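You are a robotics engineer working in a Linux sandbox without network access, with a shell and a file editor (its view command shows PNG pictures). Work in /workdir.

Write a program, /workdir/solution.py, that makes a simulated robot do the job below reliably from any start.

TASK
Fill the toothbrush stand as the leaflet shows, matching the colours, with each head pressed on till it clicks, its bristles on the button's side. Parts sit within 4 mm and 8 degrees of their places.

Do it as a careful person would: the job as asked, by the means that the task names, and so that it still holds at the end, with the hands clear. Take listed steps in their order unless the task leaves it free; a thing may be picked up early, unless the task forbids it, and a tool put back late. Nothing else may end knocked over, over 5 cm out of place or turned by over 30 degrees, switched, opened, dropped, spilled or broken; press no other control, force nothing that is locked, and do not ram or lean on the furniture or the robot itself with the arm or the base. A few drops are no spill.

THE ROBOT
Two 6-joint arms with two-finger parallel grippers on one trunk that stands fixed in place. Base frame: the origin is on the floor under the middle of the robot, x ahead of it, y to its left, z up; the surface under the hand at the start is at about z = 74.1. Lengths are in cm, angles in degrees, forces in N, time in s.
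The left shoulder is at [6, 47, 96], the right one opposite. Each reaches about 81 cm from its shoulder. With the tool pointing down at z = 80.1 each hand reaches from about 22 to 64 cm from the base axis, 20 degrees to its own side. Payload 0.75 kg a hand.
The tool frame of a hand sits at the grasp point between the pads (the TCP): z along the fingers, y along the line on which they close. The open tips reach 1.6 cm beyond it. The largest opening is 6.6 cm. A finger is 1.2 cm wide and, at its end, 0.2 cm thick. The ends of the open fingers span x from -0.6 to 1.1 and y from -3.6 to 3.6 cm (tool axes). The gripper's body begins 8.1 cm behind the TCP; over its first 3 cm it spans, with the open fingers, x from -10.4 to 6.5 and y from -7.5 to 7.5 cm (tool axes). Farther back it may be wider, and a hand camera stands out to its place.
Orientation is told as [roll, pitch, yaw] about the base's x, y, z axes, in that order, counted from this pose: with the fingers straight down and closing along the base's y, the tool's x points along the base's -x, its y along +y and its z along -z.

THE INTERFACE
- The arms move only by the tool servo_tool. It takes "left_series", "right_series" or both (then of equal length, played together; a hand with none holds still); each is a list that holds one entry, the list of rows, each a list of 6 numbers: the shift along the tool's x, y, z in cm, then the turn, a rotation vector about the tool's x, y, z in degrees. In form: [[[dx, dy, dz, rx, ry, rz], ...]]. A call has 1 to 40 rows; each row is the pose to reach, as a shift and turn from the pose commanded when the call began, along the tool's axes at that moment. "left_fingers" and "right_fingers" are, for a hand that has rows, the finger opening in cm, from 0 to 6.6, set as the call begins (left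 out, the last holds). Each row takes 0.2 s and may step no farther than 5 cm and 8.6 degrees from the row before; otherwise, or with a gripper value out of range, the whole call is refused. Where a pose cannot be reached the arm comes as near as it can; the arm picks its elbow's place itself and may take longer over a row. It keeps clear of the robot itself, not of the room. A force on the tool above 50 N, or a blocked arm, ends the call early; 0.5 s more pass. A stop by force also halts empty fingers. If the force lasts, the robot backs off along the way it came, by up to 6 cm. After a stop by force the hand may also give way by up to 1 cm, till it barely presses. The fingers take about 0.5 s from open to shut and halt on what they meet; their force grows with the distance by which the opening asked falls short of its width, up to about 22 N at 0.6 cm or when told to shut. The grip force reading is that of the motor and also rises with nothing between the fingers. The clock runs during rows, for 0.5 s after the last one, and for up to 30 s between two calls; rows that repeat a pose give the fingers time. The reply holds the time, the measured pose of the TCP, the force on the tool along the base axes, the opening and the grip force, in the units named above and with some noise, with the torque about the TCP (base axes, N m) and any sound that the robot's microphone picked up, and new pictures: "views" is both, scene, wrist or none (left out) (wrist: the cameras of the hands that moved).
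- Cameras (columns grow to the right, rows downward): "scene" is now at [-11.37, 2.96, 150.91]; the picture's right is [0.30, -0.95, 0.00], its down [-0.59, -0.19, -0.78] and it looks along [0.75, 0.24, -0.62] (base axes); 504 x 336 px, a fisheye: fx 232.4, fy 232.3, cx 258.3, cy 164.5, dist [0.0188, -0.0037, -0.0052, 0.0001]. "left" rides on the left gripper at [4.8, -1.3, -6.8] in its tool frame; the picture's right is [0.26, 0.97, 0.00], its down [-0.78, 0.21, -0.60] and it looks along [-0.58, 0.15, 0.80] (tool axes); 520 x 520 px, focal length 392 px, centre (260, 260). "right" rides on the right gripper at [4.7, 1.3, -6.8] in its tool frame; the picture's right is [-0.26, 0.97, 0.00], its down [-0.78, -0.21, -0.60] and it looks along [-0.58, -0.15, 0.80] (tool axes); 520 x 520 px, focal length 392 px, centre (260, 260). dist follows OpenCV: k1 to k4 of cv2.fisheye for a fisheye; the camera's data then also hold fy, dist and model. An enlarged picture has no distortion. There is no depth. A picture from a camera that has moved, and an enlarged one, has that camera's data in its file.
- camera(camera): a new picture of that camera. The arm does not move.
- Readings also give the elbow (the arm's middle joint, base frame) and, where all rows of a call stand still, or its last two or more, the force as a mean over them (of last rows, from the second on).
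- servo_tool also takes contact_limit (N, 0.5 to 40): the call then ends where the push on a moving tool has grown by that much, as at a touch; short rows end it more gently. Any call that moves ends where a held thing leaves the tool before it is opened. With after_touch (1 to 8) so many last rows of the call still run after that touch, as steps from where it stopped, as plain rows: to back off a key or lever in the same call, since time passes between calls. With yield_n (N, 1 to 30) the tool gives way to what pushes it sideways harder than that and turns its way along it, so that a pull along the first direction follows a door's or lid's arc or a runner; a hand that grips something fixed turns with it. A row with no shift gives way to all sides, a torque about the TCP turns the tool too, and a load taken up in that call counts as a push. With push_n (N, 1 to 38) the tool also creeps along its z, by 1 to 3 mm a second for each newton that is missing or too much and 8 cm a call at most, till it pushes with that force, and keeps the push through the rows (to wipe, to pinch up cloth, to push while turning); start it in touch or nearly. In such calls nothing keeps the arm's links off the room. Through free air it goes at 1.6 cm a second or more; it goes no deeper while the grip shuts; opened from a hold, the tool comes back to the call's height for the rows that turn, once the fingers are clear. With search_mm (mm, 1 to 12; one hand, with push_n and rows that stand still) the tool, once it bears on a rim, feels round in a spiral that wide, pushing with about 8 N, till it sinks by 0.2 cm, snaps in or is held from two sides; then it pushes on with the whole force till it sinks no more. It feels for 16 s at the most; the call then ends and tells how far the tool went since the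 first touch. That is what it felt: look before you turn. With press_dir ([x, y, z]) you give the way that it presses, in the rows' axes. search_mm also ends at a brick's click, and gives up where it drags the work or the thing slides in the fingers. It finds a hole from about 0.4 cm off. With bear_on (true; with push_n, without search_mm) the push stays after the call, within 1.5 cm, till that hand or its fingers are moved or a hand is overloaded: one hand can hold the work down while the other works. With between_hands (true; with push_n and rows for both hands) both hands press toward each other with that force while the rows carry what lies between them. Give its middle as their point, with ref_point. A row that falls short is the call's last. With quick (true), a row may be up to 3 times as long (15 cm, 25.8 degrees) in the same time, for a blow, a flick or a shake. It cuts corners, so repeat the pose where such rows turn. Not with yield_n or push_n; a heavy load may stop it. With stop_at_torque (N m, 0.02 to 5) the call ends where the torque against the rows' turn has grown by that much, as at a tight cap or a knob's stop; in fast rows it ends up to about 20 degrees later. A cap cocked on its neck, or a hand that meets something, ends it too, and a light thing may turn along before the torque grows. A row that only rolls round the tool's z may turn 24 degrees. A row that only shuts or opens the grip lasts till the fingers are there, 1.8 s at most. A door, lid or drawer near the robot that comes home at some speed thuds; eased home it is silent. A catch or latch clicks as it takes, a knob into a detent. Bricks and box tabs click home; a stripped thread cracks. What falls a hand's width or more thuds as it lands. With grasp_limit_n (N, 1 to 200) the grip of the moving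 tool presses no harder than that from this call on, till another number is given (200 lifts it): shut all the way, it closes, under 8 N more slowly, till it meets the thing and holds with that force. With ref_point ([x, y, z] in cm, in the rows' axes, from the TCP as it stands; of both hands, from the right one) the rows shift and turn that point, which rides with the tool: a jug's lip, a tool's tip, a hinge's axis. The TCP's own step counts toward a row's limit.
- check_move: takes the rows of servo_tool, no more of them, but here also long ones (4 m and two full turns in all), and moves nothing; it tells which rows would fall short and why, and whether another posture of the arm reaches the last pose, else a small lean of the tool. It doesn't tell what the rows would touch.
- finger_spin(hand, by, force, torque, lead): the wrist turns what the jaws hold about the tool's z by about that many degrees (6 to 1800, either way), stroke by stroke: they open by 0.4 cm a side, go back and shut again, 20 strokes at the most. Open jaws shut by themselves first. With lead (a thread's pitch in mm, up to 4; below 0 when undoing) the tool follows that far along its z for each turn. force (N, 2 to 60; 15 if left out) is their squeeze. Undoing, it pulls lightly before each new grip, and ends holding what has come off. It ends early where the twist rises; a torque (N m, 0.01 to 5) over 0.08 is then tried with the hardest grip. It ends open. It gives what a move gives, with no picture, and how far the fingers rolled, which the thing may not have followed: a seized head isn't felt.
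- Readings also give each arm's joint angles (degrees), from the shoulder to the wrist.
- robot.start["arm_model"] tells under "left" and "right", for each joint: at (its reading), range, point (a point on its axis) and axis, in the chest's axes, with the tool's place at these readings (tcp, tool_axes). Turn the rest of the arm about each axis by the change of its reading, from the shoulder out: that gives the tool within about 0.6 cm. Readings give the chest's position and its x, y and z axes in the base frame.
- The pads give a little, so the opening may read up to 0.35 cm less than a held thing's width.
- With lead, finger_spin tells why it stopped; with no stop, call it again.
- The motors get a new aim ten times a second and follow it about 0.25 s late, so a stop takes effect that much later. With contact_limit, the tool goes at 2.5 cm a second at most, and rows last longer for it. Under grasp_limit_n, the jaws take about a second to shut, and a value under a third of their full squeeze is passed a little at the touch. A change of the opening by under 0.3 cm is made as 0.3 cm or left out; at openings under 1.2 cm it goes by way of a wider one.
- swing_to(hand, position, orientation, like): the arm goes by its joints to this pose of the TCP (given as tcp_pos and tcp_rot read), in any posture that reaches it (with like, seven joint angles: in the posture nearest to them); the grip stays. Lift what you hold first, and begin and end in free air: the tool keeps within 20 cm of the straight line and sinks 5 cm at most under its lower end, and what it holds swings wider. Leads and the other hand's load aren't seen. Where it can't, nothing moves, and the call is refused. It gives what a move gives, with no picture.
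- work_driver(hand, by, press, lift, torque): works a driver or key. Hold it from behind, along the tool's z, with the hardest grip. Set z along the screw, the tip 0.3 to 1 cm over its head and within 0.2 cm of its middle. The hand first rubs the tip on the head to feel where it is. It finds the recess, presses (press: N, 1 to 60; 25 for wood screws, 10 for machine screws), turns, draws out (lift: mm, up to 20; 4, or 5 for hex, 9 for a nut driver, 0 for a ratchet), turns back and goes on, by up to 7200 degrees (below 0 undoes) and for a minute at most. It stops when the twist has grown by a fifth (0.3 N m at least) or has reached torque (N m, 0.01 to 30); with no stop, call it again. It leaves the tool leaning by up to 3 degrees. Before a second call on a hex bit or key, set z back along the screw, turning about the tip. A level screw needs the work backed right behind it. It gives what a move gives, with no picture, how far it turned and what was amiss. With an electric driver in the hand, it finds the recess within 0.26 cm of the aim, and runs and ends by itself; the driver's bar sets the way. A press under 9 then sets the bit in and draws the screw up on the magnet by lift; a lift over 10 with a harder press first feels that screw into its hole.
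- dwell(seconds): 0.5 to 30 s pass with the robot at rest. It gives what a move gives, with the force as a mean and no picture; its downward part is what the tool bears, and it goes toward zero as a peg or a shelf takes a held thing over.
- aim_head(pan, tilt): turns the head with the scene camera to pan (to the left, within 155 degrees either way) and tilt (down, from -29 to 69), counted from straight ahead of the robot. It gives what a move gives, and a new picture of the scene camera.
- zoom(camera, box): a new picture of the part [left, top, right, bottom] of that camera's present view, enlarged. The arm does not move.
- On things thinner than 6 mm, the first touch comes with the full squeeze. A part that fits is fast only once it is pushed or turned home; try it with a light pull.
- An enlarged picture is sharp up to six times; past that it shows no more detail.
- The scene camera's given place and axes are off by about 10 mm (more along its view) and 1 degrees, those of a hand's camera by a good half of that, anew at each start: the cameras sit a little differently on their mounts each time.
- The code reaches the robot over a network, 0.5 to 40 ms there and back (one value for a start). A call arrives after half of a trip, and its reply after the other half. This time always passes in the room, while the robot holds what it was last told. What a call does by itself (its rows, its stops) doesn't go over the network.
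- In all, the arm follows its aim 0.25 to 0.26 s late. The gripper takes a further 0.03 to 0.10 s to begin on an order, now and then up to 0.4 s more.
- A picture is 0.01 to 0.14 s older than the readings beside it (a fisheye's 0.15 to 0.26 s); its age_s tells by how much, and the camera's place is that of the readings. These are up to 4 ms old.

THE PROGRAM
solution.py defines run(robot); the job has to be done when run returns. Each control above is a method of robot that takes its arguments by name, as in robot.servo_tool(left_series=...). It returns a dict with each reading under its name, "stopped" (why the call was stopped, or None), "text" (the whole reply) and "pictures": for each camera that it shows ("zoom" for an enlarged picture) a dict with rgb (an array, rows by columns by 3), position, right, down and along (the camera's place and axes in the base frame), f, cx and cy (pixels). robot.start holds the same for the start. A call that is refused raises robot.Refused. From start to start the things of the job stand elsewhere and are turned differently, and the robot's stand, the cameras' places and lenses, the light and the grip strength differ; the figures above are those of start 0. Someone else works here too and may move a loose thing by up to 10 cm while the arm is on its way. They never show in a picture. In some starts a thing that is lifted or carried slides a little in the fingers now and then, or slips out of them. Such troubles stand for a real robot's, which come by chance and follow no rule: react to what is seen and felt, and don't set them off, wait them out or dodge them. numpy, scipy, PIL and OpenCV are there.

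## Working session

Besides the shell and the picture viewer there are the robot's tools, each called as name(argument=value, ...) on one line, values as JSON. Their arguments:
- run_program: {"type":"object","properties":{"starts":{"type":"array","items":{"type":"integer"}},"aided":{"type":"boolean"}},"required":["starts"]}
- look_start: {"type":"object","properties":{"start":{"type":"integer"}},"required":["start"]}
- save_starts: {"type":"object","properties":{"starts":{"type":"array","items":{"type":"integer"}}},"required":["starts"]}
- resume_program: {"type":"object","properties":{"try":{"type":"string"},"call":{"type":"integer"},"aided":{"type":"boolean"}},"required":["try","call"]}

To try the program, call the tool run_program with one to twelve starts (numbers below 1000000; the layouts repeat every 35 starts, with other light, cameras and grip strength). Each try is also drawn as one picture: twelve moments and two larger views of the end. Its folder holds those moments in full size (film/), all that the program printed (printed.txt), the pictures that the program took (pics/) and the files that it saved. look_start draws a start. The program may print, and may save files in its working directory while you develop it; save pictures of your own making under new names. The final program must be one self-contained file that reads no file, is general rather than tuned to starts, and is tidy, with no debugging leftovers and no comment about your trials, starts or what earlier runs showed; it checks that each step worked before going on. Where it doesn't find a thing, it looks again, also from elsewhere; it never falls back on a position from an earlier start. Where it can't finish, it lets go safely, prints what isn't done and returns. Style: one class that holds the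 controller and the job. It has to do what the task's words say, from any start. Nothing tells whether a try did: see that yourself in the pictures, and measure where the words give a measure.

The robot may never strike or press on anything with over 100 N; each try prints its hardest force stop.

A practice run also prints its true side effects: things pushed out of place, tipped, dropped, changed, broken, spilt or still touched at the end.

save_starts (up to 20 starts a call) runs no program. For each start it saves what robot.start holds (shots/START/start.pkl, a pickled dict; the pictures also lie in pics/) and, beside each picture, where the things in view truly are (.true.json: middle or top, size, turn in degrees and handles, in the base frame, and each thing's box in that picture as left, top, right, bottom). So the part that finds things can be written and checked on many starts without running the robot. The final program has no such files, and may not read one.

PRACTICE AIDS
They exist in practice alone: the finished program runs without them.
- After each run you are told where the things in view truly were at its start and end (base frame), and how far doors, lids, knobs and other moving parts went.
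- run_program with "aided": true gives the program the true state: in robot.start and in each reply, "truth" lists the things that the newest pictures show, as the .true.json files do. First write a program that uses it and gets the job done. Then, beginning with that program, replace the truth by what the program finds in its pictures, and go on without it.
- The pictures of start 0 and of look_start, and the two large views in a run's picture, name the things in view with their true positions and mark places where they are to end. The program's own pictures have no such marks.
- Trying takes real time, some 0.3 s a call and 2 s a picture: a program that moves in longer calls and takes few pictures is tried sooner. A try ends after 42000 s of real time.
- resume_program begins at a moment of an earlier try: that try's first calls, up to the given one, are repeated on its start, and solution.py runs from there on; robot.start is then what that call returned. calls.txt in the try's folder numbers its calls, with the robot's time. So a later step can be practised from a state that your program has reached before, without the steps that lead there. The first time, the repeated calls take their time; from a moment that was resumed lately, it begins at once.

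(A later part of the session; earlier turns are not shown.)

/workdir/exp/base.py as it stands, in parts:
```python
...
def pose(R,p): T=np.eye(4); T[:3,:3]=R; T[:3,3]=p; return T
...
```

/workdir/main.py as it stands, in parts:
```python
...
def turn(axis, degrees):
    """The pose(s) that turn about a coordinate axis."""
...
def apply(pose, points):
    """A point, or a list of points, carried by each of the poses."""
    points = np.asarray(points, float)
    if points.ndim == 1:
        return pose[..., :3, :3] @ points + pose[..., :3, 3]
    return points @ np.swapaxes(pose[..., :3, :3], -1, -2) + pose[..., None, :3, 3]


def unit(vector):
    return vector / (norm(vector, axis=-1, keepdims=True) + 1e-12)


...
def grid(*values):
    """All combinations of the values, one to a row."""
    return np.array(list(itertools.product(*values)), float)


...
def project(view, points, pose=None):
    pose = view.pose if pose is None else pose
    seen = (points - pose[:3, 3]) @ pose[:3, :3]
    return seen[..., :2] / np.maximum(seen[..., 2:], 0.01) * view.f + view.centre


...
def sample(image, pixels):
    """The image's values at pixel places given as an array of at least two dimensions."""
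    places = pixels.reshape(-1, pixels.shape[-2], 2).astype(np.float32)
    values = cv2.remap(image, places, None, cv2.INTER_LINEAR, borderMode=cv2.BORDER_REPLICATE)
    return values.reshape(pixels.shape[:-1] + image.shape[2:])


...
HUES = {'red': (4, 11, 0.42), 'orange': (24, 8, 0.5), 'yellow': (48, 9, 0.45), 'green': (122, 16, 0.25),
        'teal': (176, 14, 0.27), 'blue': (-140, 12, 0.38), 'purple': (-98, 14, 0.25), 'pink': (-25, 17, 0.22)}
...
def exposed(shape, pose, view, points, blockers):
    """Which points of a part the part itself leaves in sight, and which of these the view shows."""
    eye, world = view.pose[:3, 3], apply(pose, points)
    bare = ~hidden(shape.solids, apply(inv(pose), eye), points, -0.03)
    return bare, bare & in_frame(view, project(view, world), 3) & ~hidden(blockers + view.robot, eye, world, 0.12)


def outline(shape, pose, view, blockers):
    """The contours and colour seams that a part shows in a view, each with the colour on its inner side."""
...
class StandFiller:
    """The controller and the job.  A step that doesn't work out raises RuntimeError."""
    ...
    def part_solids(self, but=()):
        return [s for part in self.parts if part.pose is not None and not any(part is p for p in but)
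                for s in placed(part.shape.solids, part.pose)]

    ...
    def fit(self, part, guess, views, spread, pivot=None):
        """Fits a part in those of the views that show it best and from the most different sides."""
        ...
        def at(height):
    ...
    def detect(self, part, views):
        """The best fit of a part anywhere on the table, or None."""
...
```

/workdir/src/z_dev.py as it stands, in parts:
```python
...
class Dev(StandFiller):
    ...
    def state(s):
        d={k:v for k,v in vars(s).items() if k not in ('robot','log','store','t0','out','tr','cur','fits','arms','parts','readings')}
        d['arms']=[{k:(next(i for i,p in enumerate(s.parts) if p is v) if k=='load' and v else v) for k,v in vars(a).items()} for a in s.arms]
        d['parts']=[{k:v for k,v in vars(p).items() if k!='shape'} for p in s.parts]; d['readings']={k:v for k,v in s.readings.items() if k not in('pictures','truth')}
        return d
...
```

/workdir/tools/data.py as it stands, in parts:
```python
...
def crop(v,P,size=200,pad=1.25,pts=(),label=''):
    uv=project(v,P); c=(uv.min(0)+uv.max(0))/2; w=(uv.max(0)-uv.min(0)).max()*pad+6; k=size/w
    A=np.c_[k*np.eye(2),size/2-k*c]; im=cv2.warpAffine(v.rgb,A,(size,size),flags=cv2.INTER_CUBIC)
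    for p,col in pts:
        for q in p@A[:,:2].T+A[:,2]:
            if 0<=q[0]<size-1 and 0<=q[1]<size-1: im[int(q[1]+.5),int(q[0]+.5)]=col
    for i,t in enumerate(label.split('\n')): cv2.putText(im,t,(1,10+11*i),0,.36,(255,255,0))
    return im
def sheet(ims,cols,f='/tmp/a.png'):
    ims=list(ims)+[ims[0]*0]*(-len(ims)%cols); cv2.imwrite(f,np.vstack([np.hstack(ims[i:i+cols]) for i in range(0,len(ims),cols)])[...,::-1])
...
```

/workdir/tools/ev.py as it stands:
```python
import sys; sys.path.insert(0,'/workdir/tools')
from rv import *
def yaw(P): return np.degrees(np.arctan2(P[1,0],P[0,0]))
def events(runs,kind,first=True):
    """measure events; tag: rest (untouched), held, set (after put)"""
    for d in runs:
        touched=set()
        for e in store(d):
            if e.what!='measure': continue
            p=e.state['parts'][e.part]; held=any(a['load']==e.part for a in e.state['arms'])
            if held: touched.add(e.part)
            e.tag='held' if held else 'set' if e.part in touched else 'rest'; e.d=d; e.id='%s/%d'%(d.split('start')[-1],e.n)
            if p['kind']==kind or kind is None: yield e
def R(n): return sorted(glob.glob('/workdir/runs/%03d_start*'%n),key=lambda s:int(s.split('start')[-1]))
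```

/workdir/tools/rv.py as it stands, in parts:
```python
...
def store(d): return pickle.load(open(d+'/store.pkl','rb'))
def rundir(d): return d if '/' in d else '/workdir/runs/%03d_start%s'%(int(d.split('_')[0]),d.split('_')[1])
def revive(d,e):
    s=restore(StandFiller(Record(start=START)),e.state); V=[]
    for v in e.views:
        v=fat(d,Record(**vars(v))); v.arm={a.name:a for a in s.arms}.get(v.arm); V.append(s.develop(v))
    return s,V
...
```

run_program(starts=[8,46,40,42,52,37,38,41,47,48,50,54], aided=true)

```text
start 8: the program ran to its end; ended at 1696 s after 1173 calls; force stops 0; side effects: none; picture: runs/022_start8/film.png
truly, at the start (base frame, cm): blue toothbrush handle middle [50.9, -21.3, 82.7], turned -87.0 degrees; blue marker ring middle [33.5, 0.5, 75.2], turned -178.0 degrees; brush head cover middle [39.4, 28.1, 79.9], turned -146.0 degrees; pink toothbrush handle middle [49.2, 19.0, 82.7], turned -87.0 degrees; pink marker ring middle [42.2, -19.5, 75.2], turned 112.0 degrees; brush head cover middle [28.3, 3.8, 79.0], turned -24.0 degrees; green toothbrush handle middle [50.7, -15.9, 82.7], turned -87.0 degrees; green marker ring middle [35.7, 11.0, 75.2], turned -87.0 degrees; brush head cover middle [27.8, 22.3, 79.0], turned -46.0 degrees; yellow toothbrush handle middle [48.9, 24.5, 82.7], turned -87.0 degrees; yellow marker ring middle [37.8, -12.2, 75.2], turned -115.0 degrees; brush head cover middle [37.1, -33.5, 79.9], turned 121.0 degrees; mint toothpaste tube middle [49.8, 37.7, 81.6], turned -29.0 degrees; dental floss dispenser middle [50.4, -33.3, 77.3], turned 180.0 degrees; sand timer middle [56.1, 21.5, 78.2], turned -134.0 degrees; tooth mug middle [66.5, -24.8, 77.9], turned 116.0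 degrees
truly, at the end (base frame, cm): blue toothbrush handle middle [43.0, 11.7, 83.2], turned -88.0 degrees; blue marker ring middle [43.0, 11.7, 88.7], turned 157.0 degrees; brush head cover middle [43.0, 11.7, 91.9], turned -166.0 degrees; pink toothbrush handle middle [43.1, 4.8, 83.2], turned -88.0 degrees; pink marker ring middle [43.2, 4.8, 88.7], turned 38.0 degrees; brush head cover middle [43.0, 4.8, 91.9], turned 41.0 degrees; green toothbrush handle middle [43.5, -2.1, 83.2], turned -91.0 degrees; green marker ring middle [43.5, -2.0, 88.7], turned -89.0 degrees; brush head cover middle [43.6, -2.1, 91.9], turned -90.0 degrees; yellow toothbrush handle middle [43.9, -9.1, 83.2], turned -88.0 degrees; yellow marker ring middle [43.9, -9.1, 88.7], turned -94.0 degrees; brush head cover middle [43.9, -9.1, 91.9], turned 151.0 degrees; mint toothpaste tube middle [49.3, 11.9, 82.2], turned 93.0 degrees; dental floss dispenser middle [49.6, 5.1, 77.8], turned 179.0 degrees; sand timer middle [49.8, -1.9, 79.6], turned -78.0 degrees; tooth mug middle [50.1, -8.7, 79.3], turned 69.0 degrees
The stand is filled.

start 46: the program ran to its end; ended at 2107 s after 1314 calls; force stops 0; side effects: none; picture: runs/022_start46/film.png
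truly, at the start (base frame, cm): blue toothbrush handle middle [57.6, -11.5, 80.9], turned -76.0 degrees; blue marker ring middle [40.1, 24.4, 74.4], turned -44.0 degrees; brush head cover middle [33.4, 39.7, 78.5], turned -133.0 degrees; pink toothbrush handle middle [47.7, 26.7, 80.9], turned -76.0 degrees; pink marker ring middle [42.0, -5.7, 74.4], turned 114.0 degrees; brush head cover middle [66.9, -14.3, 74.4], turned 103.0 degrees; green toothbrush handle middle [56.2, -6.3, 80.9], turned -76.0 degrees; green marker ring middle [51.2, -11.0, 74.4], turned -112.0 degrees; brush head cover middle [28.9, 9.9, 77.6], turned 131.0 degrees; yellow toothbrush handle middle [46.4, 31.9, 80.9], turned -76.0 degrees; yellow marker ring middle [48.6, -8.2, 74.4], turned 19.0 degrees; brush head cover middle [30.8, -1.2, 77.6], turned -65.0 degrees; mint toothpaste tube middle [23.6, 33.0, 79.1], turned -94.0 degrees; dental floss dispenser middle [43.7, -24.5, 76.2], turned -126.0 degrees; sand timer middle [44.0, 35.8, 77.7], turned -9.0 degrees; tooth mug middle [54.2, -26.1, 77.5], turned -121.0 degrees
truly, at the end (base frame, cm): blue toothbrush handle middle [43.9, 17.3, 81.3], turned -77.0 degrees; blue marker ring middle [43.8, 17.2, 86.0], turned -1.0 degrees; brush head cover middle [43.8, 17.2, 88.8], turned -163.0 degrees; pink toothbrush handle middle [45.4, 11.5, 81.3], turned -75.0 degrees; brush head cover middle [48.3, 0.1, 88.8], turned 180.0 degrees; green toothbrush handle middle [46.8, 5.8, 81.3], turned -75.0 degrees; green marker ring middle [46.8, 5.8, 86.0], turned -156.0 degrees; brush head cover middle [45.4, 11.5, 88.8], turned 125.0 degrees; yellow toothbrush handle middle [48.3, 0.1, 81.3], turned -75.0 degrees; brush head cover middle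 [46.9, 5.7, 88.8], turned -72.0 degrees; mint toothpaste tube middle [49.1, 18.6, 80.4], turned 104.0 degrees; dental floss dispenser middle [50.6, 12.9, 76.7], turned 73.0 degrees; sand timer middle [52.1, 7.1, 78.2], turned 6.0 degrees; tooth mug middle [53.6, 1.4, 78.0], turned -141.0 degrees; new brush head middle [45.3, 11.5, 89.6], turned -73.0 degrees; new brush head middle [46.7, 5.8, 89.6], turned -73.0 degrees
The stand is filled.

start 40: the program ran to its end; ended at 1932 s after 1257 calls; force stops 0; side effects: none; picture: runs/022_start40/film.png
truly, at the start (base frame, cm): blue toothbrush handle middle [46.3, -31.3, 82.1], turned -99.0 degrees; blue marker ring middle [34.0, -2.2, 74.9], turned 174.0 degrees; brush head cover middle [29.5, 15.4, 75.1], turned 79.0 degrees; pink toothbrush handle middle [52.7, 7.8, 82.1], turned -99.0 degrees; pink marker ring middle [37.8, -7.2, 74.9], turned 105.0 degrees; brush head cover middle [28.9, -33.9, 79.4], turned -1.0 degrees; green toothbrush handle middle [47.2, -26.0, 82.1], turned -99.0 degrees; green marker ring middle [37.8, -2.3, 74.9], turned -162.0 degrees; brush head cover middle [55.9, 24.8, 79.4], turned 102.0 degrees; yellow toothbrush handle middle [53.5, 13.1, 82.1], turned -99.0 degrees; yellow marker ring middle [33.4, -18.8, 74.9], turned 50.0 degrees; brush head cover middle [55.4, -18.5, 78.6], turned 174.0 degrees; mint toothpaste tube middle [67.5, 14.1, 80.3], turned -55.0 degrees; dental floss dispenser middle [27.2, -8.2, 76.1], turned -162.0 degrees; sand timer middle [68.1, 20.7, 77.8], turned 2.0 degrees; tooth mug middle [42.5, -38.2, 78.3], turned -54.0 degrees
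truly, at the end (base frame, cm): blue toothbrush handle middle [45.1, 1.8, 82.7], turned -100.0 degrees; blue marker ring middle [45.2, 1.7, 87.9], turned 179.0 degrees; brush head cover middle [41.9, -17.8, 91.0], turned -171.0 degrees; pink toothbrush handle middle [44.0, -4.8, 82.7], turned -98.0 degrees; pink marker ring middle [44.0, -4.8, 87.9], turned 162.0 degrees; brush head cover middle [43.0, -11.2, 91.0], turned 20.0 degrees; green toothbrush handle middle [43.0, -11.3, 82.7], turned -98.0 degrees; green marker ring middle [43.0, -11.2, 87.9], turned 165.0 degrees; brush head cover middle [44.0, -4.8, 91.0], turned 55.0 degrees; yellow toothbrush handle middle [41.8, -17.8, 82.7], turned -100.0 degrees; yellow marker ring middle [41.8, -17.8, 87.9], turned 130.0 degrees; brush head cover middle [45.1, 1.8, 91.0], turned 136.0 degrees; mint toothpaste tube middle [51.1, 0.9, 81.6], turned 79.0 degrees; dental floss dispenser middle [50.0, -5.6, 77.5], turned -170.0 degrees; sand timer middle [48.9, -12.4, 79.1], turned -3.0 degrees; tooth mug middle [47.9, -18.9, 78.9], turned -104.0 degrees
The stand is filled.

start 42: the program ran to its end; ended at 1792 s after 1195 calls; force stops 0; side effects: none; picture: runs/022_start42/film.png
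truly, at the start (base frame, cm): blue toothbrush handle middle [42.4, -39.6, 83.0], turned -103.0 degrees; blue marker ring middle [35.9, -9.5, 75.7], turned -19.0 degrees; brush head cover middle [37.0, 12.7, 80.3], turned -118.0 degrees; pink toothbrush handle middle [50.6, -2.3, 83.0], turned -103.0 degrees; pink marker ring middle [36.6, -33.4, 75.7], turned 87.0 degrees; brush head cover middle [22.1, -32.4, 79.4], turned 154.0 degrees; green toothbrush handle middle [43.5, -34.5, 83.0], turned -103.0 degrees; brush head cover middle [63.0, 14.5, 79.4], turned -166.0 degrees; yellow toothbrush handle middle [51.8, 2.7, 83.0], turned -103.0 degrees; yellow marker ring middle [32.4, -5.2, 75.7], turned 53.0 degrees; brush head cover middle [32.2, -38.4, 80.3], turned -4.0 degrees; mint toothpaste tube middle [29.9, 7.6, 81.0], turned -119.0 degrees; dental floss dispenser middle [24.8, -18.7, 76.9], turned -139.0 degrees; sand timer middle [31.6, 0.5, 78.5], turned 171.0 degrees; tooth mug middle [53.4, -44.8, 78.3], turned 175.0 degrees; new brush head middle [36.8, 0.7, 78.8], turned -103.0 degrees
truly, at the end (base frame, cm): blue toothbrush handle middle [42.9, -7.1, 83.5], turned 112.0 degrees; blue marker ring middle [42.9, -7.1, 88.8], turned -46.0 degrees; brush head cover middle [40.1, -20.1, 91.8], turned -147.0 degrees; pink toothbrush handle middle [41.5, -13.7, 83.5], turned -103.0 degrees; pink marker ring middle [41.5, -13.7, 88.8], turned -61.0 degrees; brush head cover middle [41.6, -13.6, 91.8], turned -176.0 degrees; green toothbrush handle middle [40.1, -20.2, 83.5], turned -103.0 degrees; green marker ring middle [40.0, -20.2, 88.8], turned 82.0 degrees; brush head cover middle [42.9, -7.1, 91.8], turned 171.0 degrees; yellow toothbrush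 handle middle [38.6, -26.7, 83.5], turned -104.0 degrees; yellow marker ring middle [38.7, -26.7, 88.8], turned 42.0 degrees; brush head cover middle [38.6, -26.7, 91.8], turned 19.0 degrees; mint toothpaste tube middle [49.0, -8.5, 82.5], turned -105.0 degrees; dental floss dispenser middle [47.5, -14.9, 78.3], turned -141.0 degrees; sand timer middle [46.0, -21.5, 80.0], turned 158.0 degrees; tooth mug middle [44.6, -28.1, 79.7], turned 90.0 degrees
Trying again: the mug is not where it was.
Trying again: the pink handle is not to be made out in the fingers.
The stand is filled.

start 52: the program ran to its end; ended at 1222 s after 732 calls; force stops 0; side effects: none; picture: runs/022_start52/film.png
truly, at the start (base frame, cm): blue toothbrush handle middle [50.6, -30.8, 82.3], turned -96.0 degrees; blue marker ring middle [50.0, 11.1, 74.9], turned -122.0 degrees; brush head cover middle [31.9, 21.0, 75.0], turned -101.0 degrees; pink toothbrush handle middle [54.4, 8.6, 82.3], turned -96.0 degrees; pink marker ring middle [43.6, -23.6, 74.9], turned 39.0 degrees; brush head cover middle [35.2, -34.1, 79.5], turned 132.0 degrees; green toothbrush handle middle [51.1, -25.4, 82.3], turned -96.0 degrees; green marker ring middle [37.8, 6.4, 74.9], turned 39.0 degrees; brush head cover middle [28.8, -8.8, 75.0], turned 89.0 degrees; yellow toothbrush handle middle [54.9, 14.0, 82.3], turned -96.0 degrees; yellow marker ring middle [38.9, -11.2, 74.9], turned -89.0 degrees; brush head cover middle [32.1, -39.3, 79.5], turned 143.0 degrees; mint toothpaste tube middle [56.4, 26.9, 81.2], turned 27.0 degrees; dental floss dispenser middle [30.1, -12.9, 76.1], turned -146.0 degrees; sand timer middle [33.0, 16.3, 75.1], turned -97.0 degrees; tooth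 mug middle [66.1, -41.0, 77.5], turned -154.0 degrees
truly, at the end (base frame, cm): blue toothbrush handle middle [50.6, -30.8, 82.3], turned -96.0 degrees; blue marker ring middle [50.0, 11.1, 74.9], turned -122.0 degrees; brush head cover middle [31.9, 21.0, 75.0], turned -101.0 degrees; pink toothbrush handle middle [54.4, 8.6, 82.3], turned -96.0 degrees; pink marker ring middle [43.6, -23.6, 74.9], turned 39.0 degrees; brush head cover middle [35.3, -34.1, 79.5], turned 132.0 degrees; green toothbrush handle middle [51.1, -25.4, 82.3], turned -96.0 degrees; green marker ring middle [37.8, 6.4, 74.9], turned 39.0 degrees; brush head cover middle [28.8, -8.8, 75.0], turned 89.0 degrees; yellow toothbrush handle middle [54.9, 14.0, 82.3], turned -96.0 degrees; yellow marker ring middle [38.9, -11.2, 74.9], turned -89.0 degrees; brush head cover middle [32.1, -39.3, 79.5], turned 143.0 degrees; mint toothpaste tube middle [53.4, 1.8, 81.7], turned 85.0 degrees; dental floss dispenser middle [52.6, -5.0, 77.5], turned 162.0 degrees; sand timer middle [52.0, -11.8, 79.2], turned 18.0 degrees; tooth mug middle [44.2, -40.8, 78.4], turned -147.0 degrees
Trying again: the mug is not to be made out in the fingers.
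Trying again: the mug is not to be made out in the fingers.
Trying again: the mug is not to be made out in the fingers.
Trying again: the mug is not to be made out in the fingers.
Trying again: the mug is not to be made out in the fingers.
Trying again: the mug is not to be made out in the fingers.
Trying again: the mug is not to be made out in the fingers.
Trying again: the mug is not to be made out in the fingers.
Not done: no way is left to go on; the mug is not in its place; the blue handle is not in its place; the pink handle is not in its place; the green handle is not in its place; the yellow handle is not in its place; the blue ring is not in its place; the pink ring is not in its place; the green ring is not in its place; the yellow ring is not in its place; the head is not in its place; the head is not in its place; the head is not in its place; the head is not in its place; the cover is not in its place; the cover is not in its place; the cover is not in its place; the cover is not in its place.

start 37: the program ran to its end; ended at 1942 s after 1274 calls; force stops 0; side effects: none; picture: runs/022_start37/film.png
truly, at the start (base frame, cm): blue toothbrush handle middle [54.7, -28.5, 82.2], turned -82.0 degrees; blue marker ring middle [36.3, -1.4, 75.0], turned 151.0 degrees; brush head cover middle [58.8, -7.1, 78.7], turned 98.0 degrees; pink toothbrush handle middle [49.6, 9.5, 82.2], turned -82.0 degrees; pink marker ring middle [41.8, -21.2, 75.0], turned 90.0 degrees; brush head cover middle [33.7, -33.1, 78.7], turned -3.0 degrees; green toothbrush handle middle [54.0, -23.3, 82.2], turned -82.0 degrees; green marker ring middle [47.3, -24.0, 75.0], turned 87.0 degrees; brush head cover middle [31.4, -14.0, 78.7], turned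 -24.0 degrees; yellow toothbrush handle middle [48.9, 14.7, 82.2], turned -82.0 degrees; yellow marker ring middle [37.7, -16.8, 75.0], turned -14.0 degrees; brush head cover middle [32.1, -21.9, 78.7], turned 163.0 degrees; mint toothpaste tube middle [50.1, 28.2, 81.2], turned -47.0 degrees; dental floss dispenser middle [66.2, -30.6, 76.2], turned 114.0 degrees; sand timer middle [56.9, 4.2, 77.8], turned -174.0 degrees; tooth mug middle [37.2, -41.2, 78.0], turned -113.0 degrees
truly, at the end (base frame, cm): blue toothbrush handle middle [44.3, 2.5, 82.8], turned -82.0 degrees; blue marker ring middle [44.2, 2.5, 88.0], turned 164.0 degrees; brush head cover middle [45.2, -4.1, 91.1], turned 81.0 degrees; pink toothbrush handle middle [45.2, -4.1, 82.8], turned -82.0 degrees; pink marker ring middle [45.3, -4.1, 88.0], turned 37.0 degrees; brush head cover middle [46.2, -10.8, 91.1], turned 26.0 degrees; green toothbrush handle middle [46.2, -10.8, 82.8], turned -83.0 degrees; green marker ring middle [46.2, -10.8, 88.0], turned -6.0 degrees; brush head cover middle [44.3, 2.5, 91.1], turned -6.0 degrees; yellow toothbrush handle middle [47.2, -17.4, 82.8], turned -83.0 degrees; yellow marker ring middle [47.2, -17.4, 88.0], turned -157.0 degrees; brush head cover middle [47.2, -17.4, 91.1], turned 179.0 degrees; mint toothpaste tube middle [50.3, 3.3, 81.7], turned 98.0 degrees; dental floss dispenser middle [51.4, -3.2, 77.5], turned 93.0 degrees; sand timer middle [52.4, -10.0, 79.2], turned 119.0 degrees; tooth mug middle [53.3, -16.6, 79.0], turned 120.0 degrees
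Trying again: the pink ring needs another grip.
The stand is filled.

start 38: the program ran to its end; ended at 1643 s after 1100 calls; force stops 0; side effects: none; picture: runs/022_start38/film.png
truly, at the start (base frame, cm): blue toothbrush handle middle [56.1, -31.0, 81.9], turned -79.0 degrees; blue marker ring middle [35.8, -4.3, 75.1], turned 36.0 degrees; brush head cover middle [29.0, -12.2, 78.5], turned 69.0 degrees; pink toothbrush handle middle [48.7, 7.7, 81.9], turned -79.0 degrees; pink marker ring middle [38.5, 8.9, 75.1], turned -3.0 degrees; brush head cover middle [35.4, -41.5, 78.5], turned 169.0 degrees; green toothbrush handle middle [55.1, -25.8, 81.9], turned -79.0 degrees; green marker ring middle [35.4, 0.6, 75.1], turned -136.0 degrees; brush head cover middle [30.7, 22.3, 79.3], turned 74.0 degrees; yellow toothbrush handle middle [47.7, 12.9, 81.9], turned -79.0 degrees; yellow marker ring middle [38.7, -24.3, 75.1], turned 160.0 degrees; brush head cover middle [54.8, -44.7, 79.3], turned -44.0 degrees; mint toothpaste tube middle [62.8, 21.9, 80.0], turned -112.0 degrees; dental floss dispenser middle [51.7, -38.6, 77.0], turned -166.0 degrees; sand timer middle [26.2, 11.1, 77.7], turned -174.0 degrees; tooth mug middle [47.7, -46.7, 78.3], turned 78.0 degrees
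truly, at the end (base frame, cm): blue toothbrush handle middle [44.1, -1.0, 82.4], turned -79.0 degrees; blue marker ring middle [44.2, -1.0, 87.3], turned 29.0 degrees; brush head cover middle [44.1, -1.0, 90.1], turned 107.0 degrees; pink toothbrush handle middle [45.3, -7.1, 82.4], turned -81.0 degrees; brush head cover middle [46.4, -13.2, 90.1], turned -124.0 degrees; green toothbrush handle middle [46.4, -13.2, 82.4], turned -79.0 degrees; green marker ring middle [46.4, -13.2, 87.3], turned -150.0 degrees; brush head cover middle [47.6, -19.3, 90.1], turned 15.0 degrees; yellow toothbrush handle middle [47.6, -19.4, 82.4], turned -79.0 degrees; yellow marker ring middle [47.6, -19.4, 87.3], turned -161.0 degrees; brush head cover middle [45.2, -7.1, 90.1], turned -38.0 degrees; mint toothpaste tube middle [49.8, 0.0, 81.4], turned -79.0 degrees; dental floss dispenser middle [50.9, -6.1, 77.5], turned -114.0 degrees; sand timer middle [52.0, -12.1, 79.1], turned 155.0 degrees; tooth mug middle [53.3, -18.3, 78.8], turned 28.0 degrees; new brush head middle [45.2, -7.1, 91.1], turned -79.0 degrees
The stand is filled.

start 41: the program ran to its end; ended at 1755 s after 1174 calls; force stops 0; side effects: none; picture: runs/022_start41/film.png
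truly, at the start (base frame, cm): blue toothbrush handle middle [57.2, -12.3, 82.0], turned -79.0 degrees; blue marker ring middle [35.1, 12.5, 75.4], turned 50.0 degrees; brush head cover middle [59.2, 36.3, 78.7], turned -89.0 degrees; pink toothbrush handle middle [49.2, 27.3, 82.0], turned -79.0 degrees; pink marker ring middle [48.8, -7.1, 75.4], turned -37.0 degrees; brush head cover middle [74.0, -15.5, 78.7], turned -73.0 degrees; green toothbrush handle middle [56.1, -7.0, 82.0], turned -79.0 degrees; green marker ring middle [39.5, 25.5, 75.4], turned 178.0 degrees; brush head cover middle [48.3, 44.1, 79.5], turned -152.0 degrees; yellow toothbrush handle middle [48.2, 32.6, 82.0], turned -79.0 degrees; yellow marker ring middle [38.7, 7.7, 75.4], turned -114.0 degrees; brush head cover middle [34.4, -6.2, 78.7], turned -72.0 degrees; mint toothpaste tube middle [42.4, 39.2, 81.1], turned 105.0 degrees; dental floss dispenser middle [38.1, -23.4, 75.8], turned -81.0 degrees; sand timer middle [29.7, 8.9, 77.9], turned 69.0 degrees; tooth mug middle [50.3, -22.7, 78.5], turned 103.0 degrees
truly, at the end (base frame, cm): blue toothbrush handle middle [44.8, 18.0, 82.5], turned -77.0 degrees; blue marker ring middle [44.8, 17.9, 87.3], turned 62.0 degrees; brush head cover middle [46.0, 11.9, 90.2], turned -144.0 degrees; pink toothbrush handle middle [46.0, 12.0, 82.5], turned -78.0 degrees; pink marker ring middle [46.0, 12.0, 87.3], turned -116.0 degrees; brush head cover middle [48.4, -0.1, 90.2], turned -38.0 degrees; green toothbrush handle middle [47.2, 5.9, 82.5], turned -79.0 degrees; brush head cover middle [44.8, 18.0, 90.2], turned 175.0 degrees; yellow toothbrush handle middle [48.3, -0.1, 82.5], turned -78.0 degrees; yellow marker ring middle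 [48.3, -0.2, 87.3], turned -117.0 degrees; brush head cover middle [47.3, 5.9, 90.2], turned -85.0 degrees; mint toothpaste tube middle [50.3, 19.1, 81.5], turned 101.0 degrees; dental floss dispenser middle [51.5, 13.1, 77.7], turned -100.0 degrees; sand timer middle [52.7, 7.0, 79.2], turned 79.0 degrees; tooth mug middle [53.9, 1.0, 79.0], turned 124.0 degrees; new brush head middle [45.9, 12.0, 91.1], turned -79.0 degrees
The stand is filled.

start 47: the program ran to its end; ended at 1666 s after 1184 calls; force stops 0; side effects: none; picture: runs/022_start47/film.png
truly, at the start (base frame, cm): blue toothbrush handle middle [51.4, -24.6, 83.1], turned -89.0 degrees; blue marker ring middle [34.3, -0.1, 75.8], turned 101.0 degrees; brush head cover middle [28.9, 13.8, 79.5], turned -4.0 degrees; pink toothbrush handle middle [50.9, 14.4, 83.1], turned -89.0 degrees; pink marker ring middle [37.3, -6.0, 75.8], turned -89.0 degrees; brush head cover middle [63.7, -29.5, 79.5], turned 115.0 degrees; green toothbrush handle middle [51.4, -19.3, 83.1], turned -89.0 degrees; green marker ring middle [37.9, 5.5, 75.8], turned -62.0 degrees; brush head cover middle [36.4, 33.3, 80.4], turned 117.0 degrees; yellow toothbrush handle middle [50.8, 19.8, 83.1], turned -89.0 degrees; yellow marker ring middle [38.7, -11.5, 75.8], turned -99.0 degrees; brush head cover middle [36.5, -38.5, 80.4], turned -174.0 degrees; mint toothpaste tube middle [57.7, 15.2, 81.2], turned -161.0 degrees; dental floss dispenser middle [28.9, -0.8, 77.0], turned 109.0 degrees; sand timer middle [64.8, 23.2, 78.7], turned 22.0 degrees; tooth mug middle [58.5, -21.8, 78.4], turned -30.0 degrees
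truly, at the end (base frame, cm): blue toothbrush handle middle [44.5, 7.4, 83.6], turned -88.0 degrees; blue marker ring middle [44.5, 7.4, 88.9], turned 111.0 degrees; brush head cover middle [44.7, 0.9, 92.0], turned -30.0 degrees; pink toothbrush handle middle [44.6, 0.9, 83.6], turned -89.0 degrees; pink marker ring middle [44.7, 0.9, 88.9], turned -88.0 degrees; brush head cover middle [44.6, -5.8, 92.0], turned 121.0 degrees; green toothbrush handle middle [44.6, -5.8, 83.6], turned -90.0 degrees; green marker ring middle [44.6, -5.8, 88.9], turned -50.0 degrees; brush head cover middle [44.5, 7.4, 92.0], turned 93.0 degrees; yellow toothbrush handle middle [44.8, -12.5, 83.6], turned -89.0 degrees; yellow marker ring middle [44.8, -12.5, 88.9], turned -83.0 degrees; brush head cover middle [44.7, -12.5, 92.0], turned -133.0 degrees; mint toothpaste tube middle [50.6, 7.5, 82.6], turned -90.0 degrees; dental floss dispenser middle [50.7, 0.8, 78.4], turned 130.0 degrees; sand timer middle [50.7, -5.7, 80.1], turned 12.0 degrees; tooth mug middle [50.9, -12.5, 79.8], turned -62.0 degrees
The stand is filled.

start 48: the program ran to its end; ended at 1949 s after 1266 calls; force stops 0; side effects: none; picture: runs/022_start48/film.png
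truly, at the start (base frame, cm): blue toothbrush handle middle [50.0, -26.1, 81.8], turned -91.0 degrees; blue marker ring middle [47.2, 14.6, 75.0], turned -89.0 degrees; brush head cover middle [28.3, 14.1, 78.4], turned 110.0 degrees; pink toothbrush handle middle [50.7, 12.6, 81.8], turned -91.0 degrees; pink marker ring middle [36.8, -7.2, 75.0], turned -91.0 degrees; brush head cover middle [34.6, -36.1, 79.3], turned -19.0 degrees; green toothbrush handle middle [50.1, -20.9, 81.8], turned -91.0 degrees; green marker ring middle [33.6, 3.1, 75.0], turned -27.0 degrees; brush head cover middle [27.7, -3.5, 78.4], turned 137.0 degrees; yellow toothbrush handle middle [50.8, 17.9, 81.8], turned -91.0 degrees; yellow marker ring middle [40.5, -21.9, 75.0], turned -106.0 degrees; brush head cover middle [30.7, -14.6, 78.4], turned -62.0 degrees; mint toothpaste tube middle [40.4, 23.3, 80.8], turned -45.0 degrees; dental floss dispenser middle [28.9, -26.5, 76.0], turned 124.0 degrees; sand timer middle [50.0, 34.2, 77.6], turned 175.0 degrees; tooth mug middle [56.2, -35.2, 77.7], turned 47.0 degrees
truly, at the end (base frame, cm): blue toothbrush handle middle [44.3, 5.4, 82.3], turned -89.0 degrees; blue marker ring middle [44.3, 5.5, 87.3], turned -30.0 degrees; brush head cover middle [44.0, -13.4, 90.2], turned 54.0 degrees; pink toothbrush handle middle [44.2, -0.8, 82.3], turned -91.0 degrees; pink marker ring middle [44.2, -0.9, 87.3], turned -93.0 degrees; brush head cover middle [44.1, -7.1, 90.2], turned 17.0 degrees; green toothbrush handle middle [44.0, -7.1, 82.3], turned -90.0 degrees; green marker ring middle [44.0, -7.1, 87.3], turned -151.0 degrees; brush head cover middle [44.4, 5.5, 90.2], turned 170.0 degrees; yellow toothbrush handle middle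 [44.0, -13.5, 82.3], turned -92.0 degrees; yellow marker ring middle [43.9, -13.5, 87.3], turned 155.0 degrees; brush head cover middle [44.2, -0.8, 90.2], turned 6.0 degrees; mint toothpaste tube middle [50.1, 5.4, 81.3], turned -91.0 degrees; dental floss dispenser middle [50.1, -1.0, 77.4], turned 82.0 degrees; sand timer middle [49.9, -7.4, 79.0], turned -144.0 degrees; tooth mug middle [49.8, -13.5, 78.7], turned 15.0 degrees
The stand is filled.

start 50: the program ran to its end; ended at 1732 s after 1182 calls; force stops 0; side effects: none; picture: runs/022_start50/film.png
truly, at the start (base frame, cm): blue toothbrush handle middle [53.8, -31.7, 80.9], turned -83.0 degrees; blue marker ring middle [34.3, -7.8, 74.3], turned 104.0 degrees; brush head cover middle [32.9, 16.3, 78.4], turned -170.0 degrees; pink toothbrush handle middle [49.0, 7.5, 80.9], turned -83.0 degrees; pink marker ring middle [37.3, -3.2, 74.3], turned -151.0 degrees; brush head cover middle [63.3, -35.5, 77.6], turned -149.0 degrees; green toothbrush handle middle [53.1, -26.4, 80.9], turned -83.0 degrees; green marker ring middle [33.6, -3.4, 74.3], turned 32.0 degrees; brush head cover middle [34.6, 25.2, 78.4], turned 146.0 degrees; yellow toothbrush handle middle [48.4, 12.9, 80.9], turned -83.0 degrees; yellow marker ring middle [45.5, -27.3, 74.3], turned 15.0 degrees; brush head cover middle [30.8, -27.7, 77.6], turned -48.0 degrees; mint toothpaste tube middle [57.3, 18.2, 79.1], turned 143.0 degrees; dental floss dispenser middle [65.6, -43.4, 75.3], turned -167.0 degrees; sand timer middle [56.3, 5.8, 76.8], turned 52.0 degrees; tooth mug middle [35.5, -41.8, 77.0], turned 175.0 degrees
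truly, at the end (base frame, cm): blue toothbrush handle middle [43.7, -1.1, 81.3], turned -84.0 degrees; blue marker ring middle [43.7, -1.1, 86.1], turned 111.0 degrees; brush head cover middle [43.8, -1.1, 88.9], turned 153.0 degrees; pink toothbrush handle middle [44.4, -7.2, 81.3], turned -82.0 degrees; brush head cover middle [44.5, -7.2, 88.9], turned -155.0 degrees; green toothbrush handle middle [45.1, -13.3, 81.3], turned -83.0 degrees; green marker ring middle [45.2, -13.3, 86.1], turned -7.0 degrees; brush head cover middle [46.1, -19.2, 88.9], turned 165.0 degrees; yellow toothbrush handle middle [46.0, -19.2, 81.3], turned -86.0 degrees; yellow marker ring middle [46.0, -19.2, 86.1], turned -75.0 degrees; brush head cover middle [45.2, -13.3, 88.9], turned -9.0 degrees; mint toothpaste tube middle [49.3, -0.5, 80.4], turned 97.0 degrees; dental floss dispenser middle [50.0, -6.4, 76.6], turned -133.0 degrees; sand timer middle [50.6, -12.4, 78.1], turned -47.0 degrees; tooth mug middle [51.5, -18.5, 77.9], turned -143.0 degrees; new brush head middle [43.6, -1.2, 89.8], turned -85.0 degrees
The stand is filled.

start 54: the program ran to its end; ended at 1765 s after 1183 calls; force stops 0; side effects: none; picture: runs/022_start54/film.png
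truly, at the start (base frame, cm): blue toothbrush handle middle [47.7, -28.2, 81.4], turned -87.0 degrees; brush head cover middle [45.5, 30.0, 78.9], turned -125.0 degrees; pink toothbrush handle middle [45.4, 11.1, 81.4], turned -87.0 degrees; pink marker ring middle [30.4, -13.0, 74.5], turned 89.0 degrees; brush head cover middle [41.3, -41.8, 78.9], turned 173.0 degrees; green toothbrush handle middle [47.4, -22.8, 81.4], turned -87.0 degrees; green marker ring middle [31.7, -7.4, 74.5], turned -135.0 degrees; brush head cover middle [52.8, 19.9, 78.0], turned -157.0 degrees; yellow toothbrush handle middle [45.1, 16.5, 81.4], turned -87.0 degrees; yellow marker ring middle [30.9, -18.6, 74.5], turned -152.0 degrees; brush head cover middle [42.9, -30.3, 78.9], turned -175.0 degrees; mint toothpaste tube middle [35.3, 15.8, 80.4], turned -84.0 degrees; dental floss dispenser middle [32.3, -42.5, 76.5], turned -121.0 degrees; sand timer middle [31.6, 28.1, 78.1], turned 110.0 degrees; tooth mug middle [62.5, -34.3, 76.9], turned -161.0 degrees; new brush head middle [31.1, 10.3, 77.5], turned -87.0 degrees
truly, at the end (base frame, cm): blue toothbrush handle middle [39.5, 3.4, 81.9], turned -87.0 degrees; blue marker ring middle [39.5, 3.4, 87.0], turned 131.0 degrees; brush head cover middle [40.6, -15.6, 89.9], turned -135.0 degrees; pink toothbrush handle middle [39.8, -3.0, 81.9], turned -87.0 degrees; pink marker ring middle [39.9, -2.9, 87.0], turned 93.0 degrees; brush head cover middle [40.2, -9.3, 89.9], turned -136.0 degrees; green toothbrush handle middle [40.3, -9.3, 81.9], turned -88.0 degrees; green marker ring middle [40.3, -9.3, 87.0], turned -160.0 degrees; brush head cover middle [39.8, -3.0, 89.9], turned 142.0 degrees; yellow toothbrush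 handle middle [40.6, -15.7, 81.9], turned -89.0 degrees; yellow marker ring middle [40.6, -15.7, 87.0], turned -77.0 degrees; brush head cover middle [39.6, 3.4, 89.9], turned -149.0 degrees; mint toothpaste tube middle [45.4, 3.6, 80.9], turned -87.0 degrees; dental floss dispenser middle [45.7, -2.7, 77.0], turned -100.0 degrees; sand timer middle [46.0, -9.1, 78.6], turned 176.0 degrees; tooth mug middle [46.4, -15.3, 78.3], turned 136.0 degrees
Trying again: the green handle is not in the fingers.
The stand is filled.
```

```bash
cd /workdir; export OMP_NUM_THREADS=1 OPENBLAS_NUM_THREADS=1; grep "blue handle" runs/022_start42/dev.txt | cut -c1-130 | head -12; echo; grep -A9 "CARRY mug" runs/022_start52/dev.txt | grep -v "creep\|lift" | cut -c1-130 | head -24; grep "measure mug" runs/022_start52/dev.txt | awk '{print $1,$(NF-2),$(NF-1),$NF}' | tr '\n' ';'
```

```text
#291 503s CARRY blue handle right cost 1.5 grip h7.4 tilt 30 from [ 42.35 -39.98  75.2 ] tilt 0.2 yaw 130
#295 515s   measure blue handle 3 d [-0.01 -0.03  0.01  0.02 -0.02  2.07] e0.60 c0.96 s2.7
#299 520s   measure blue handle 3 d [-0.03  0.03  0.03  0.08  0.12  0.22] e0.57 c0.95 s2.5
#306 529s   measure blue handle 3 d [-0.    0.04 -0.02  0.48 -0.18 -0.13] e0.44 c0.94 s2.4
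#311 545s   measure blue handle 3 d [ 0.04  0.08  0.18  0.84 -0.04  3.34] e0.41 c0.94 s1.0
#317 557s   measure blue handle 3 d [ 0.05  0.08 -0.01  0.87 -0.19 -6.38] e0.38 c0.92 s1.0
#322 566s   measure blue handle 3 d [0.02 0.09 0.02 0.89 0.02 3.46] e0.38 c0.95 s1.0
#331 580s   measure blue handle 3 d [-0.04  0.08 -0.05  0.14 -0.06  1.68] e0.45 c0.96 s1.5
#331 580s  SITS blue handle True [-0.04  0.08 -0.05  0.14 -0.06  1.68]
#643 1021s   measure blue handle 3 d [-0.03  0.02  0.05 -0.12 -0.04 -0.45] e0.49 c0.96 s2.0
#649 1032s   measure blue handle 3 d [-0.03  0.01  0.02 -0.02  0.   -0.43] e0.51 c0.96 s1.8
#899 1374s   measure blue handle 3 d [ 0.06  0.01 -0.02  0.06  0.04 -0.25] e0.46 c0.91 s1.9

#125 279s CARRY mug right cost 0.5 grip h6.3 tilt 23 from [ 65.93 -41.57  73.53] tilt 0.5 yaw -6
#129 290s   measure mug 3 d [ 0.12 -0.05 -0.07 -0.04 -0.43 -0.7 ] e0.47 c0.65 s2.4
#133 294s   measure mug 3 d [-0.01 -0.03  0.05 -0.   -0.01 -0.34] e0.36 c0.59 s1.7
#135 298s   width 4.98 200 32.4
#140 302s   measure mug 3 d [-0.02  0.02  0.02  0.22  0.2  -0.3 ] e0.36 c0.61 s1.9
#140 302s  put 7 [ 51.48 -18.94  74.88] tilt 0.0 yaw -51
--
#171 345s CARRY mug right cost 0.6 grip h6.3 tilt 18 from [ 48.87 -37.59  74.34] tilt 0.2 yaw 24
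#175 355s   measure mug 3 d [-0.01  0.02  0.01  0.02  0.02  0.06] e0.45 c0.65 s2.4
#179 360s   measure mug 3 d [ 0.01  0.    0.02 -0.01 -0.01 -0.76] e0.43 c0.50 s1.7
#181 364s   width 4.98 200 32.6
#186 368s   measure mug 3 d [ 0.12 -0.01  0.03 -0.38 -0.17 -2.79] e0.47 c0.72 s1.7
#186 368s  put 7 [ 51.48 -18.94  74.88] tilt 0.0 yaw -51
--
#218 415s CARRY mug right cost 0.6 grip h6.3 tilt 21 from [ 48.83 -37.68  74.34] tilt 0.2 yaw 24
#222 425s   measure mug 3 d [-0.01 -0.    0.   -0.03  0.06  0.42] e0.48 c0.67 s2.4
#226 429s   measure mug 3 d [-0.01 -0.01  0.02  0.02 -0.05 -0.4 ] e0.46 c0.62 s1.7
#228 433s   width 5.14 200 33.0
#233 437s   measure mug 3 d [ 0.05 -0.01  0.03 -0.06 -0.06  0.06] e0.52 c0.75 s1.7
#233 437s  put 7 [ 51.48 -18.94  74.88] tilt 0.0 yaw -36
--
#271 498s CARRY mug right cost 0.7 grip h6.3 tilt 16 from [ 48.86 -37.51  74.34] tilt 0.3 yaw 37
#275 508s   measure mug 3 d [-0.    0.    0.01  0.07  0.06 -0.53] e0.52 c0.66 s2.4
#279 512s   measure mug 3 d [-0.   -0.01  0.03  0.05 -0.06  0.42] e0.51 c0.52 s1.6
#129 e0.47 c0.65 s2.4;#133 e0.36 c0.59 s1.7;#140 e0.36 c0.61 s1.9;#145 e0.35 c0.33 s1.7;#151 e0.46 c0.72 s1.8;#159 e0.45 c0.68 s2.3;#175 e0.45 c0.65 s2.4;#179 e0.43 c0.50 s1.7;#186 e0.47 c0.72 s1.7;#191 e0.35 c0.39 s1.9;#197 e0.48 c0.70 s1.7;#206 e0.46 c0.62 s2.4;#222 e0.48 c0.67 s2.4;#226 e0.46 c0.62 s1.7;#233 e0.52 c0.75 s1.7;#237 e0.39 c0.39 s1.9;#244 e0.35 c0.35 s1.8;#250 e0.48 c0.68 s1.6;#259 e0.51 c0.65 s2.2;#275 e0.52 c0.66 s2.4;#279 e0.51 c0.52 s1.6;#286 e0.49 c0.71 s1.6;#291 e0.39 c0.38 s2.0;#296 e0.47 c0.81 s1.9;#305 e0.45 c0.70 s2.6;#321 e0.46 c0.73 s2.6;#325 e0.41 c0.74 s2.0;#332 e0.48 c0.80 s2.1;#336 e0.34 c0.44 s2.1;#341 e0.49 c0.82 s2.1;#350 e0.45 c0.72 s2.7;#366 e0.45 c0.74 s2.6;#370 e0.41 c0.72 s2.0;#377 e0.46 c0.78 s1.9;#381 e0.33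 c0.43 s2.0;#386 e0.51 c0.83 s1.9;#395 e0.44 c0.70 s2.7;#411 e0.43 c0.72 s2.6;#415 e0.42 c0.69 s2.0;#422 e0.52 c0.74 s2.0;#426 e0.35 c0.41 s1.9;#431 e0.53 c0.81 s2.0;#440 e0.45 c0.73 s2.6;#456 e0.43 c0.70 s2.6;#460 e0.41 c0.73 s2.0;#467 e0.49 c0.83 s2.1;#471 e0.34 c0.44 s2.1;#476 e0.48 c0.82 s2.1;#484 e0.46 c0.73 s2.6;
```

```bash
cd /workdir; export OMP_NUM_THREADS=1 OPENBLAS_NUM_THREADS=1; python3 tools/rv.py 22_52 145 133 22_42 295 299 306 331
```

```text
(no output)
```

View /tmp/a.png

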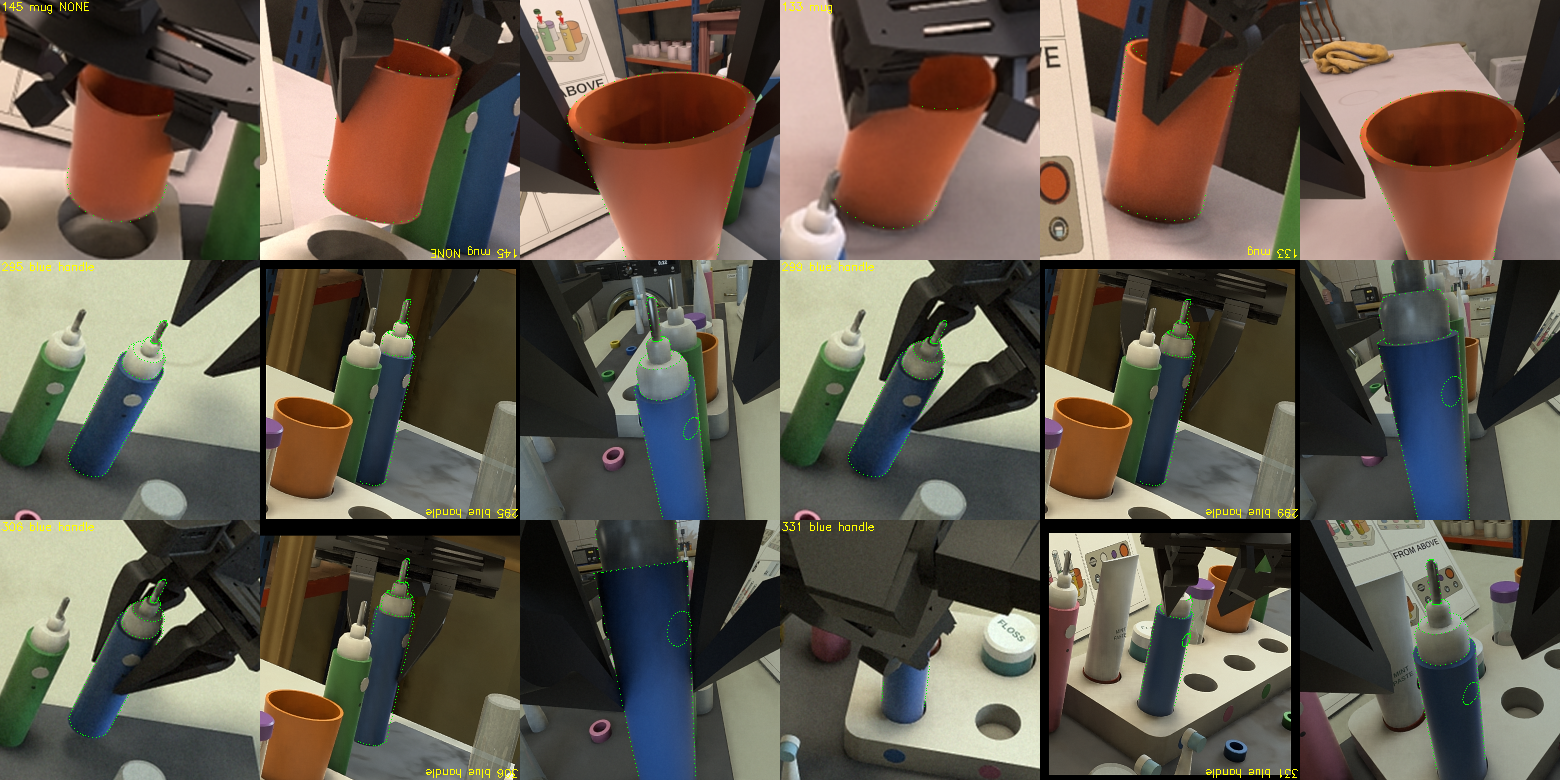

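```bash
cd /workdir; export OMP_NUM_THREADS=1 OPENBLAS_NUM_THREADS=1; cat > tools/hues.py <<'EOF'
import sys; sys.path.insert(0,'/workdir/tools')
from ev import *
out={}
for d in [d for n in sys.argv[1].split(',') for d in R(int(n))]:
    cnt={}
    for e in events([d],None):
        q=e.state['parts'][e.part]; key=(q['name'],e.tag); f=getattr(e,'fit',None)
        if cnt.get(key) or not f or q['kind'] in('cover','head'): continue
        cnt[key]=1; s,V=revive(d,e); p=s.parts[e.part]; F=p.shape.faces
        for v in V:
            i=np.flatnonzero(((unit(apply(inv(f.pose),v.pose[:3,3])-F.at)*F.normal).sum(1)>.5)&np.isin(F.colour,list(HUES)))
            i=i[exposed(p.shape,f.pose,v,F.at[i],s.screens+s.part_solids([p]))[1]] if len(i) else i
            if len(i)<15: continue
            r,g,b=sample(v.colours,project(v,apply(f.pose,F.at[i]))).T; val=np.max([r,g,b],0)+8; A,B=(r-(g+b)/2)/val,.866*(g-b)/val; c=F.colour[i[0]]
            h=(np.degrees(np.arctan2(B,A))-HUES[c][0]+180)%360-180+HUES[c][0]
            out.setdefault(c,{}).setdefault(d,[]).append([np.median(h),np.median(np.hypot(A,B))])
for c,D in out.items():
    M=np.array([np.median(v,0) for v in D.values()]); A=np.vstack(list(D.values()))
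    print(c,HUES[c],'start hue mean %.1f sd %.1f'%(M[:,0].mean(),M[:,0].std()),np.percentile(M[:,0],[0,100]).round(),'all',np.percentile(A[:,0],[2,98]).round(),'sat',np.percentile(M[:,1],[0,50]),np.percentile(A[:,1],[3]))
EOF
python3 tools/hues.py 18,20,22 > /tmp/o1 &
cat > /tmp/t.py <<'EOF'
import sys; sys.path.insert(0,'/workdir/tools')
from ev import *
d=rundir('22_42'); E=[e for e in store(d) if e.what=='detect']
for e in E: print(e.n,len(e.views),[p['name'] for p in e.state['parts'] if p['pose'] is None][:5])
s,V=revive(d,E[0]); p=[p for p in s.parts if p.name=='blue handle'][0]; F=[]
s.fit=lambda *a:(F.append(StandFiller.fit(s,*a)),F[-1])[1]; s.detect(p,V)
for f in F[-9:]: print('%.0f e%.3f ev%.1f s%.1f'%(yaw(f.pose),f.edges,f.evidence,f.seen),f.pose[:3,3])
EOF
python3 /tmp/t.py; wait; cat /tmp/o1
```

```text
78 31 ['tube', 'floss', 'timer', 'mug', 'blue handle']
197 7 ['mug']
2 e0.500 ev210.1 s5.8 [ 42.36 -39.99  75.2 ]
52 e0.515 ev216.6 s5.8 [ 42.36 -39.98  75.2 ]
82 e0.511 ev208.5 s5.8 [ 42.36 -39.98  75.2 ]
128 e0.522 ev215.0 s5.8 [ 42.36 -39.98  75.2 ]
160 e0.516 ev211.8 s5.8 [ 42.36 -39.98  75.2 ]
-161 e0.513 ev213.4 s5.8 [ 42.36 -39.98  75.2 ]
-121 e0.503 ev210.7 s5.8 [ 42.36 -39.99  75.2 ]
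-76 e0.491 ev202.5 s5.8 [ 42.36 -39.98  75.2 ]
-40 e0.488 ev202.2 s5.8 [ 42.36 -39.98  75.2 ]
teal (176, 14, 0.27) start hue mean 178.4 sd 6.5 [165. 190.] all [157. 193.] sat [0.28 0.43] [0.23]
purple (-98, 14, 0.25) start hue mean -98.3 sd 4.7 [-107.  -87.] all [-112.  -73.] sat [0.29 0.38] [0.25]
orange (24, 8, 0.5) start hue mean 22.2 sd 3.9 [15. 33.] all [13. 32.] sat [0.55 0.62] [0.47]
red (4, 11, 0.42) start hue mean 4.0 sd 5.4 [-8. 18.] all [-8. 18.] sat [0.44 0.59] [0.26]
blue (-140, 12, 0.38) start hue mean -141.4 sd 2.4 [-146. -137.] all [-150. -133.] sat [0.45 0.51] [0.35]
green (122, 16, 0.25) start hue mean 119.1 sd 4.3 [112. 131.] all [102. 143.] sat [0.33 0.39] [0.31]
yellow (48, 9, 0.45) start hue mean 47.6 sd 2.8 [43. 56.] all [37. 59.] sat [0.59 0.67] [0.52]
pink (-25, 17, 0.22) start hue mean -23.8 sd 6.2 [-38. -12.] all [-52.  -2.] sat [0.29 0.35] [0.27]
```

```bash
cd /workdir; export OMP_NUM_THREADS=1 OPENBLAS_NUM_THREADS=1; cat > /tmp/t.py <<'EOF'
import sys; sys.path.insert(0,'/workdir/tools')
from ev import *
import main
d=rundir('22_42'); E=[e for e in store(d) if e.what=='detect']
s,V=revive(d,E[0]); p=[p for p in s.parts if p.name=='blue handle'][0]; U=[]
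fp=main.fit_part; main.fit_part=lambda *a:(U.append(a[2]),fp(*a))[1]
f=s.detect(p,V); P=f.pose@turn(Z,-13-yaw(f.pose)); g=s.fit(p,P,V,(.15,.15,.15,2,2,2)); print(g.edges,g.evidence,yaw(g.pose))
sheet([crop(v,apply(P,grid((-2,2),(-2,2),(5,13))),260,1,[(outline(p.shape,P,v,[]).pixels,(0,255,0))],str(v.n)) for v in U[-1]],6)
EOF
python3 /tmp/t.py
```

```text
0.5328590988888262 239.53791727665157 -13.091787680414253
```

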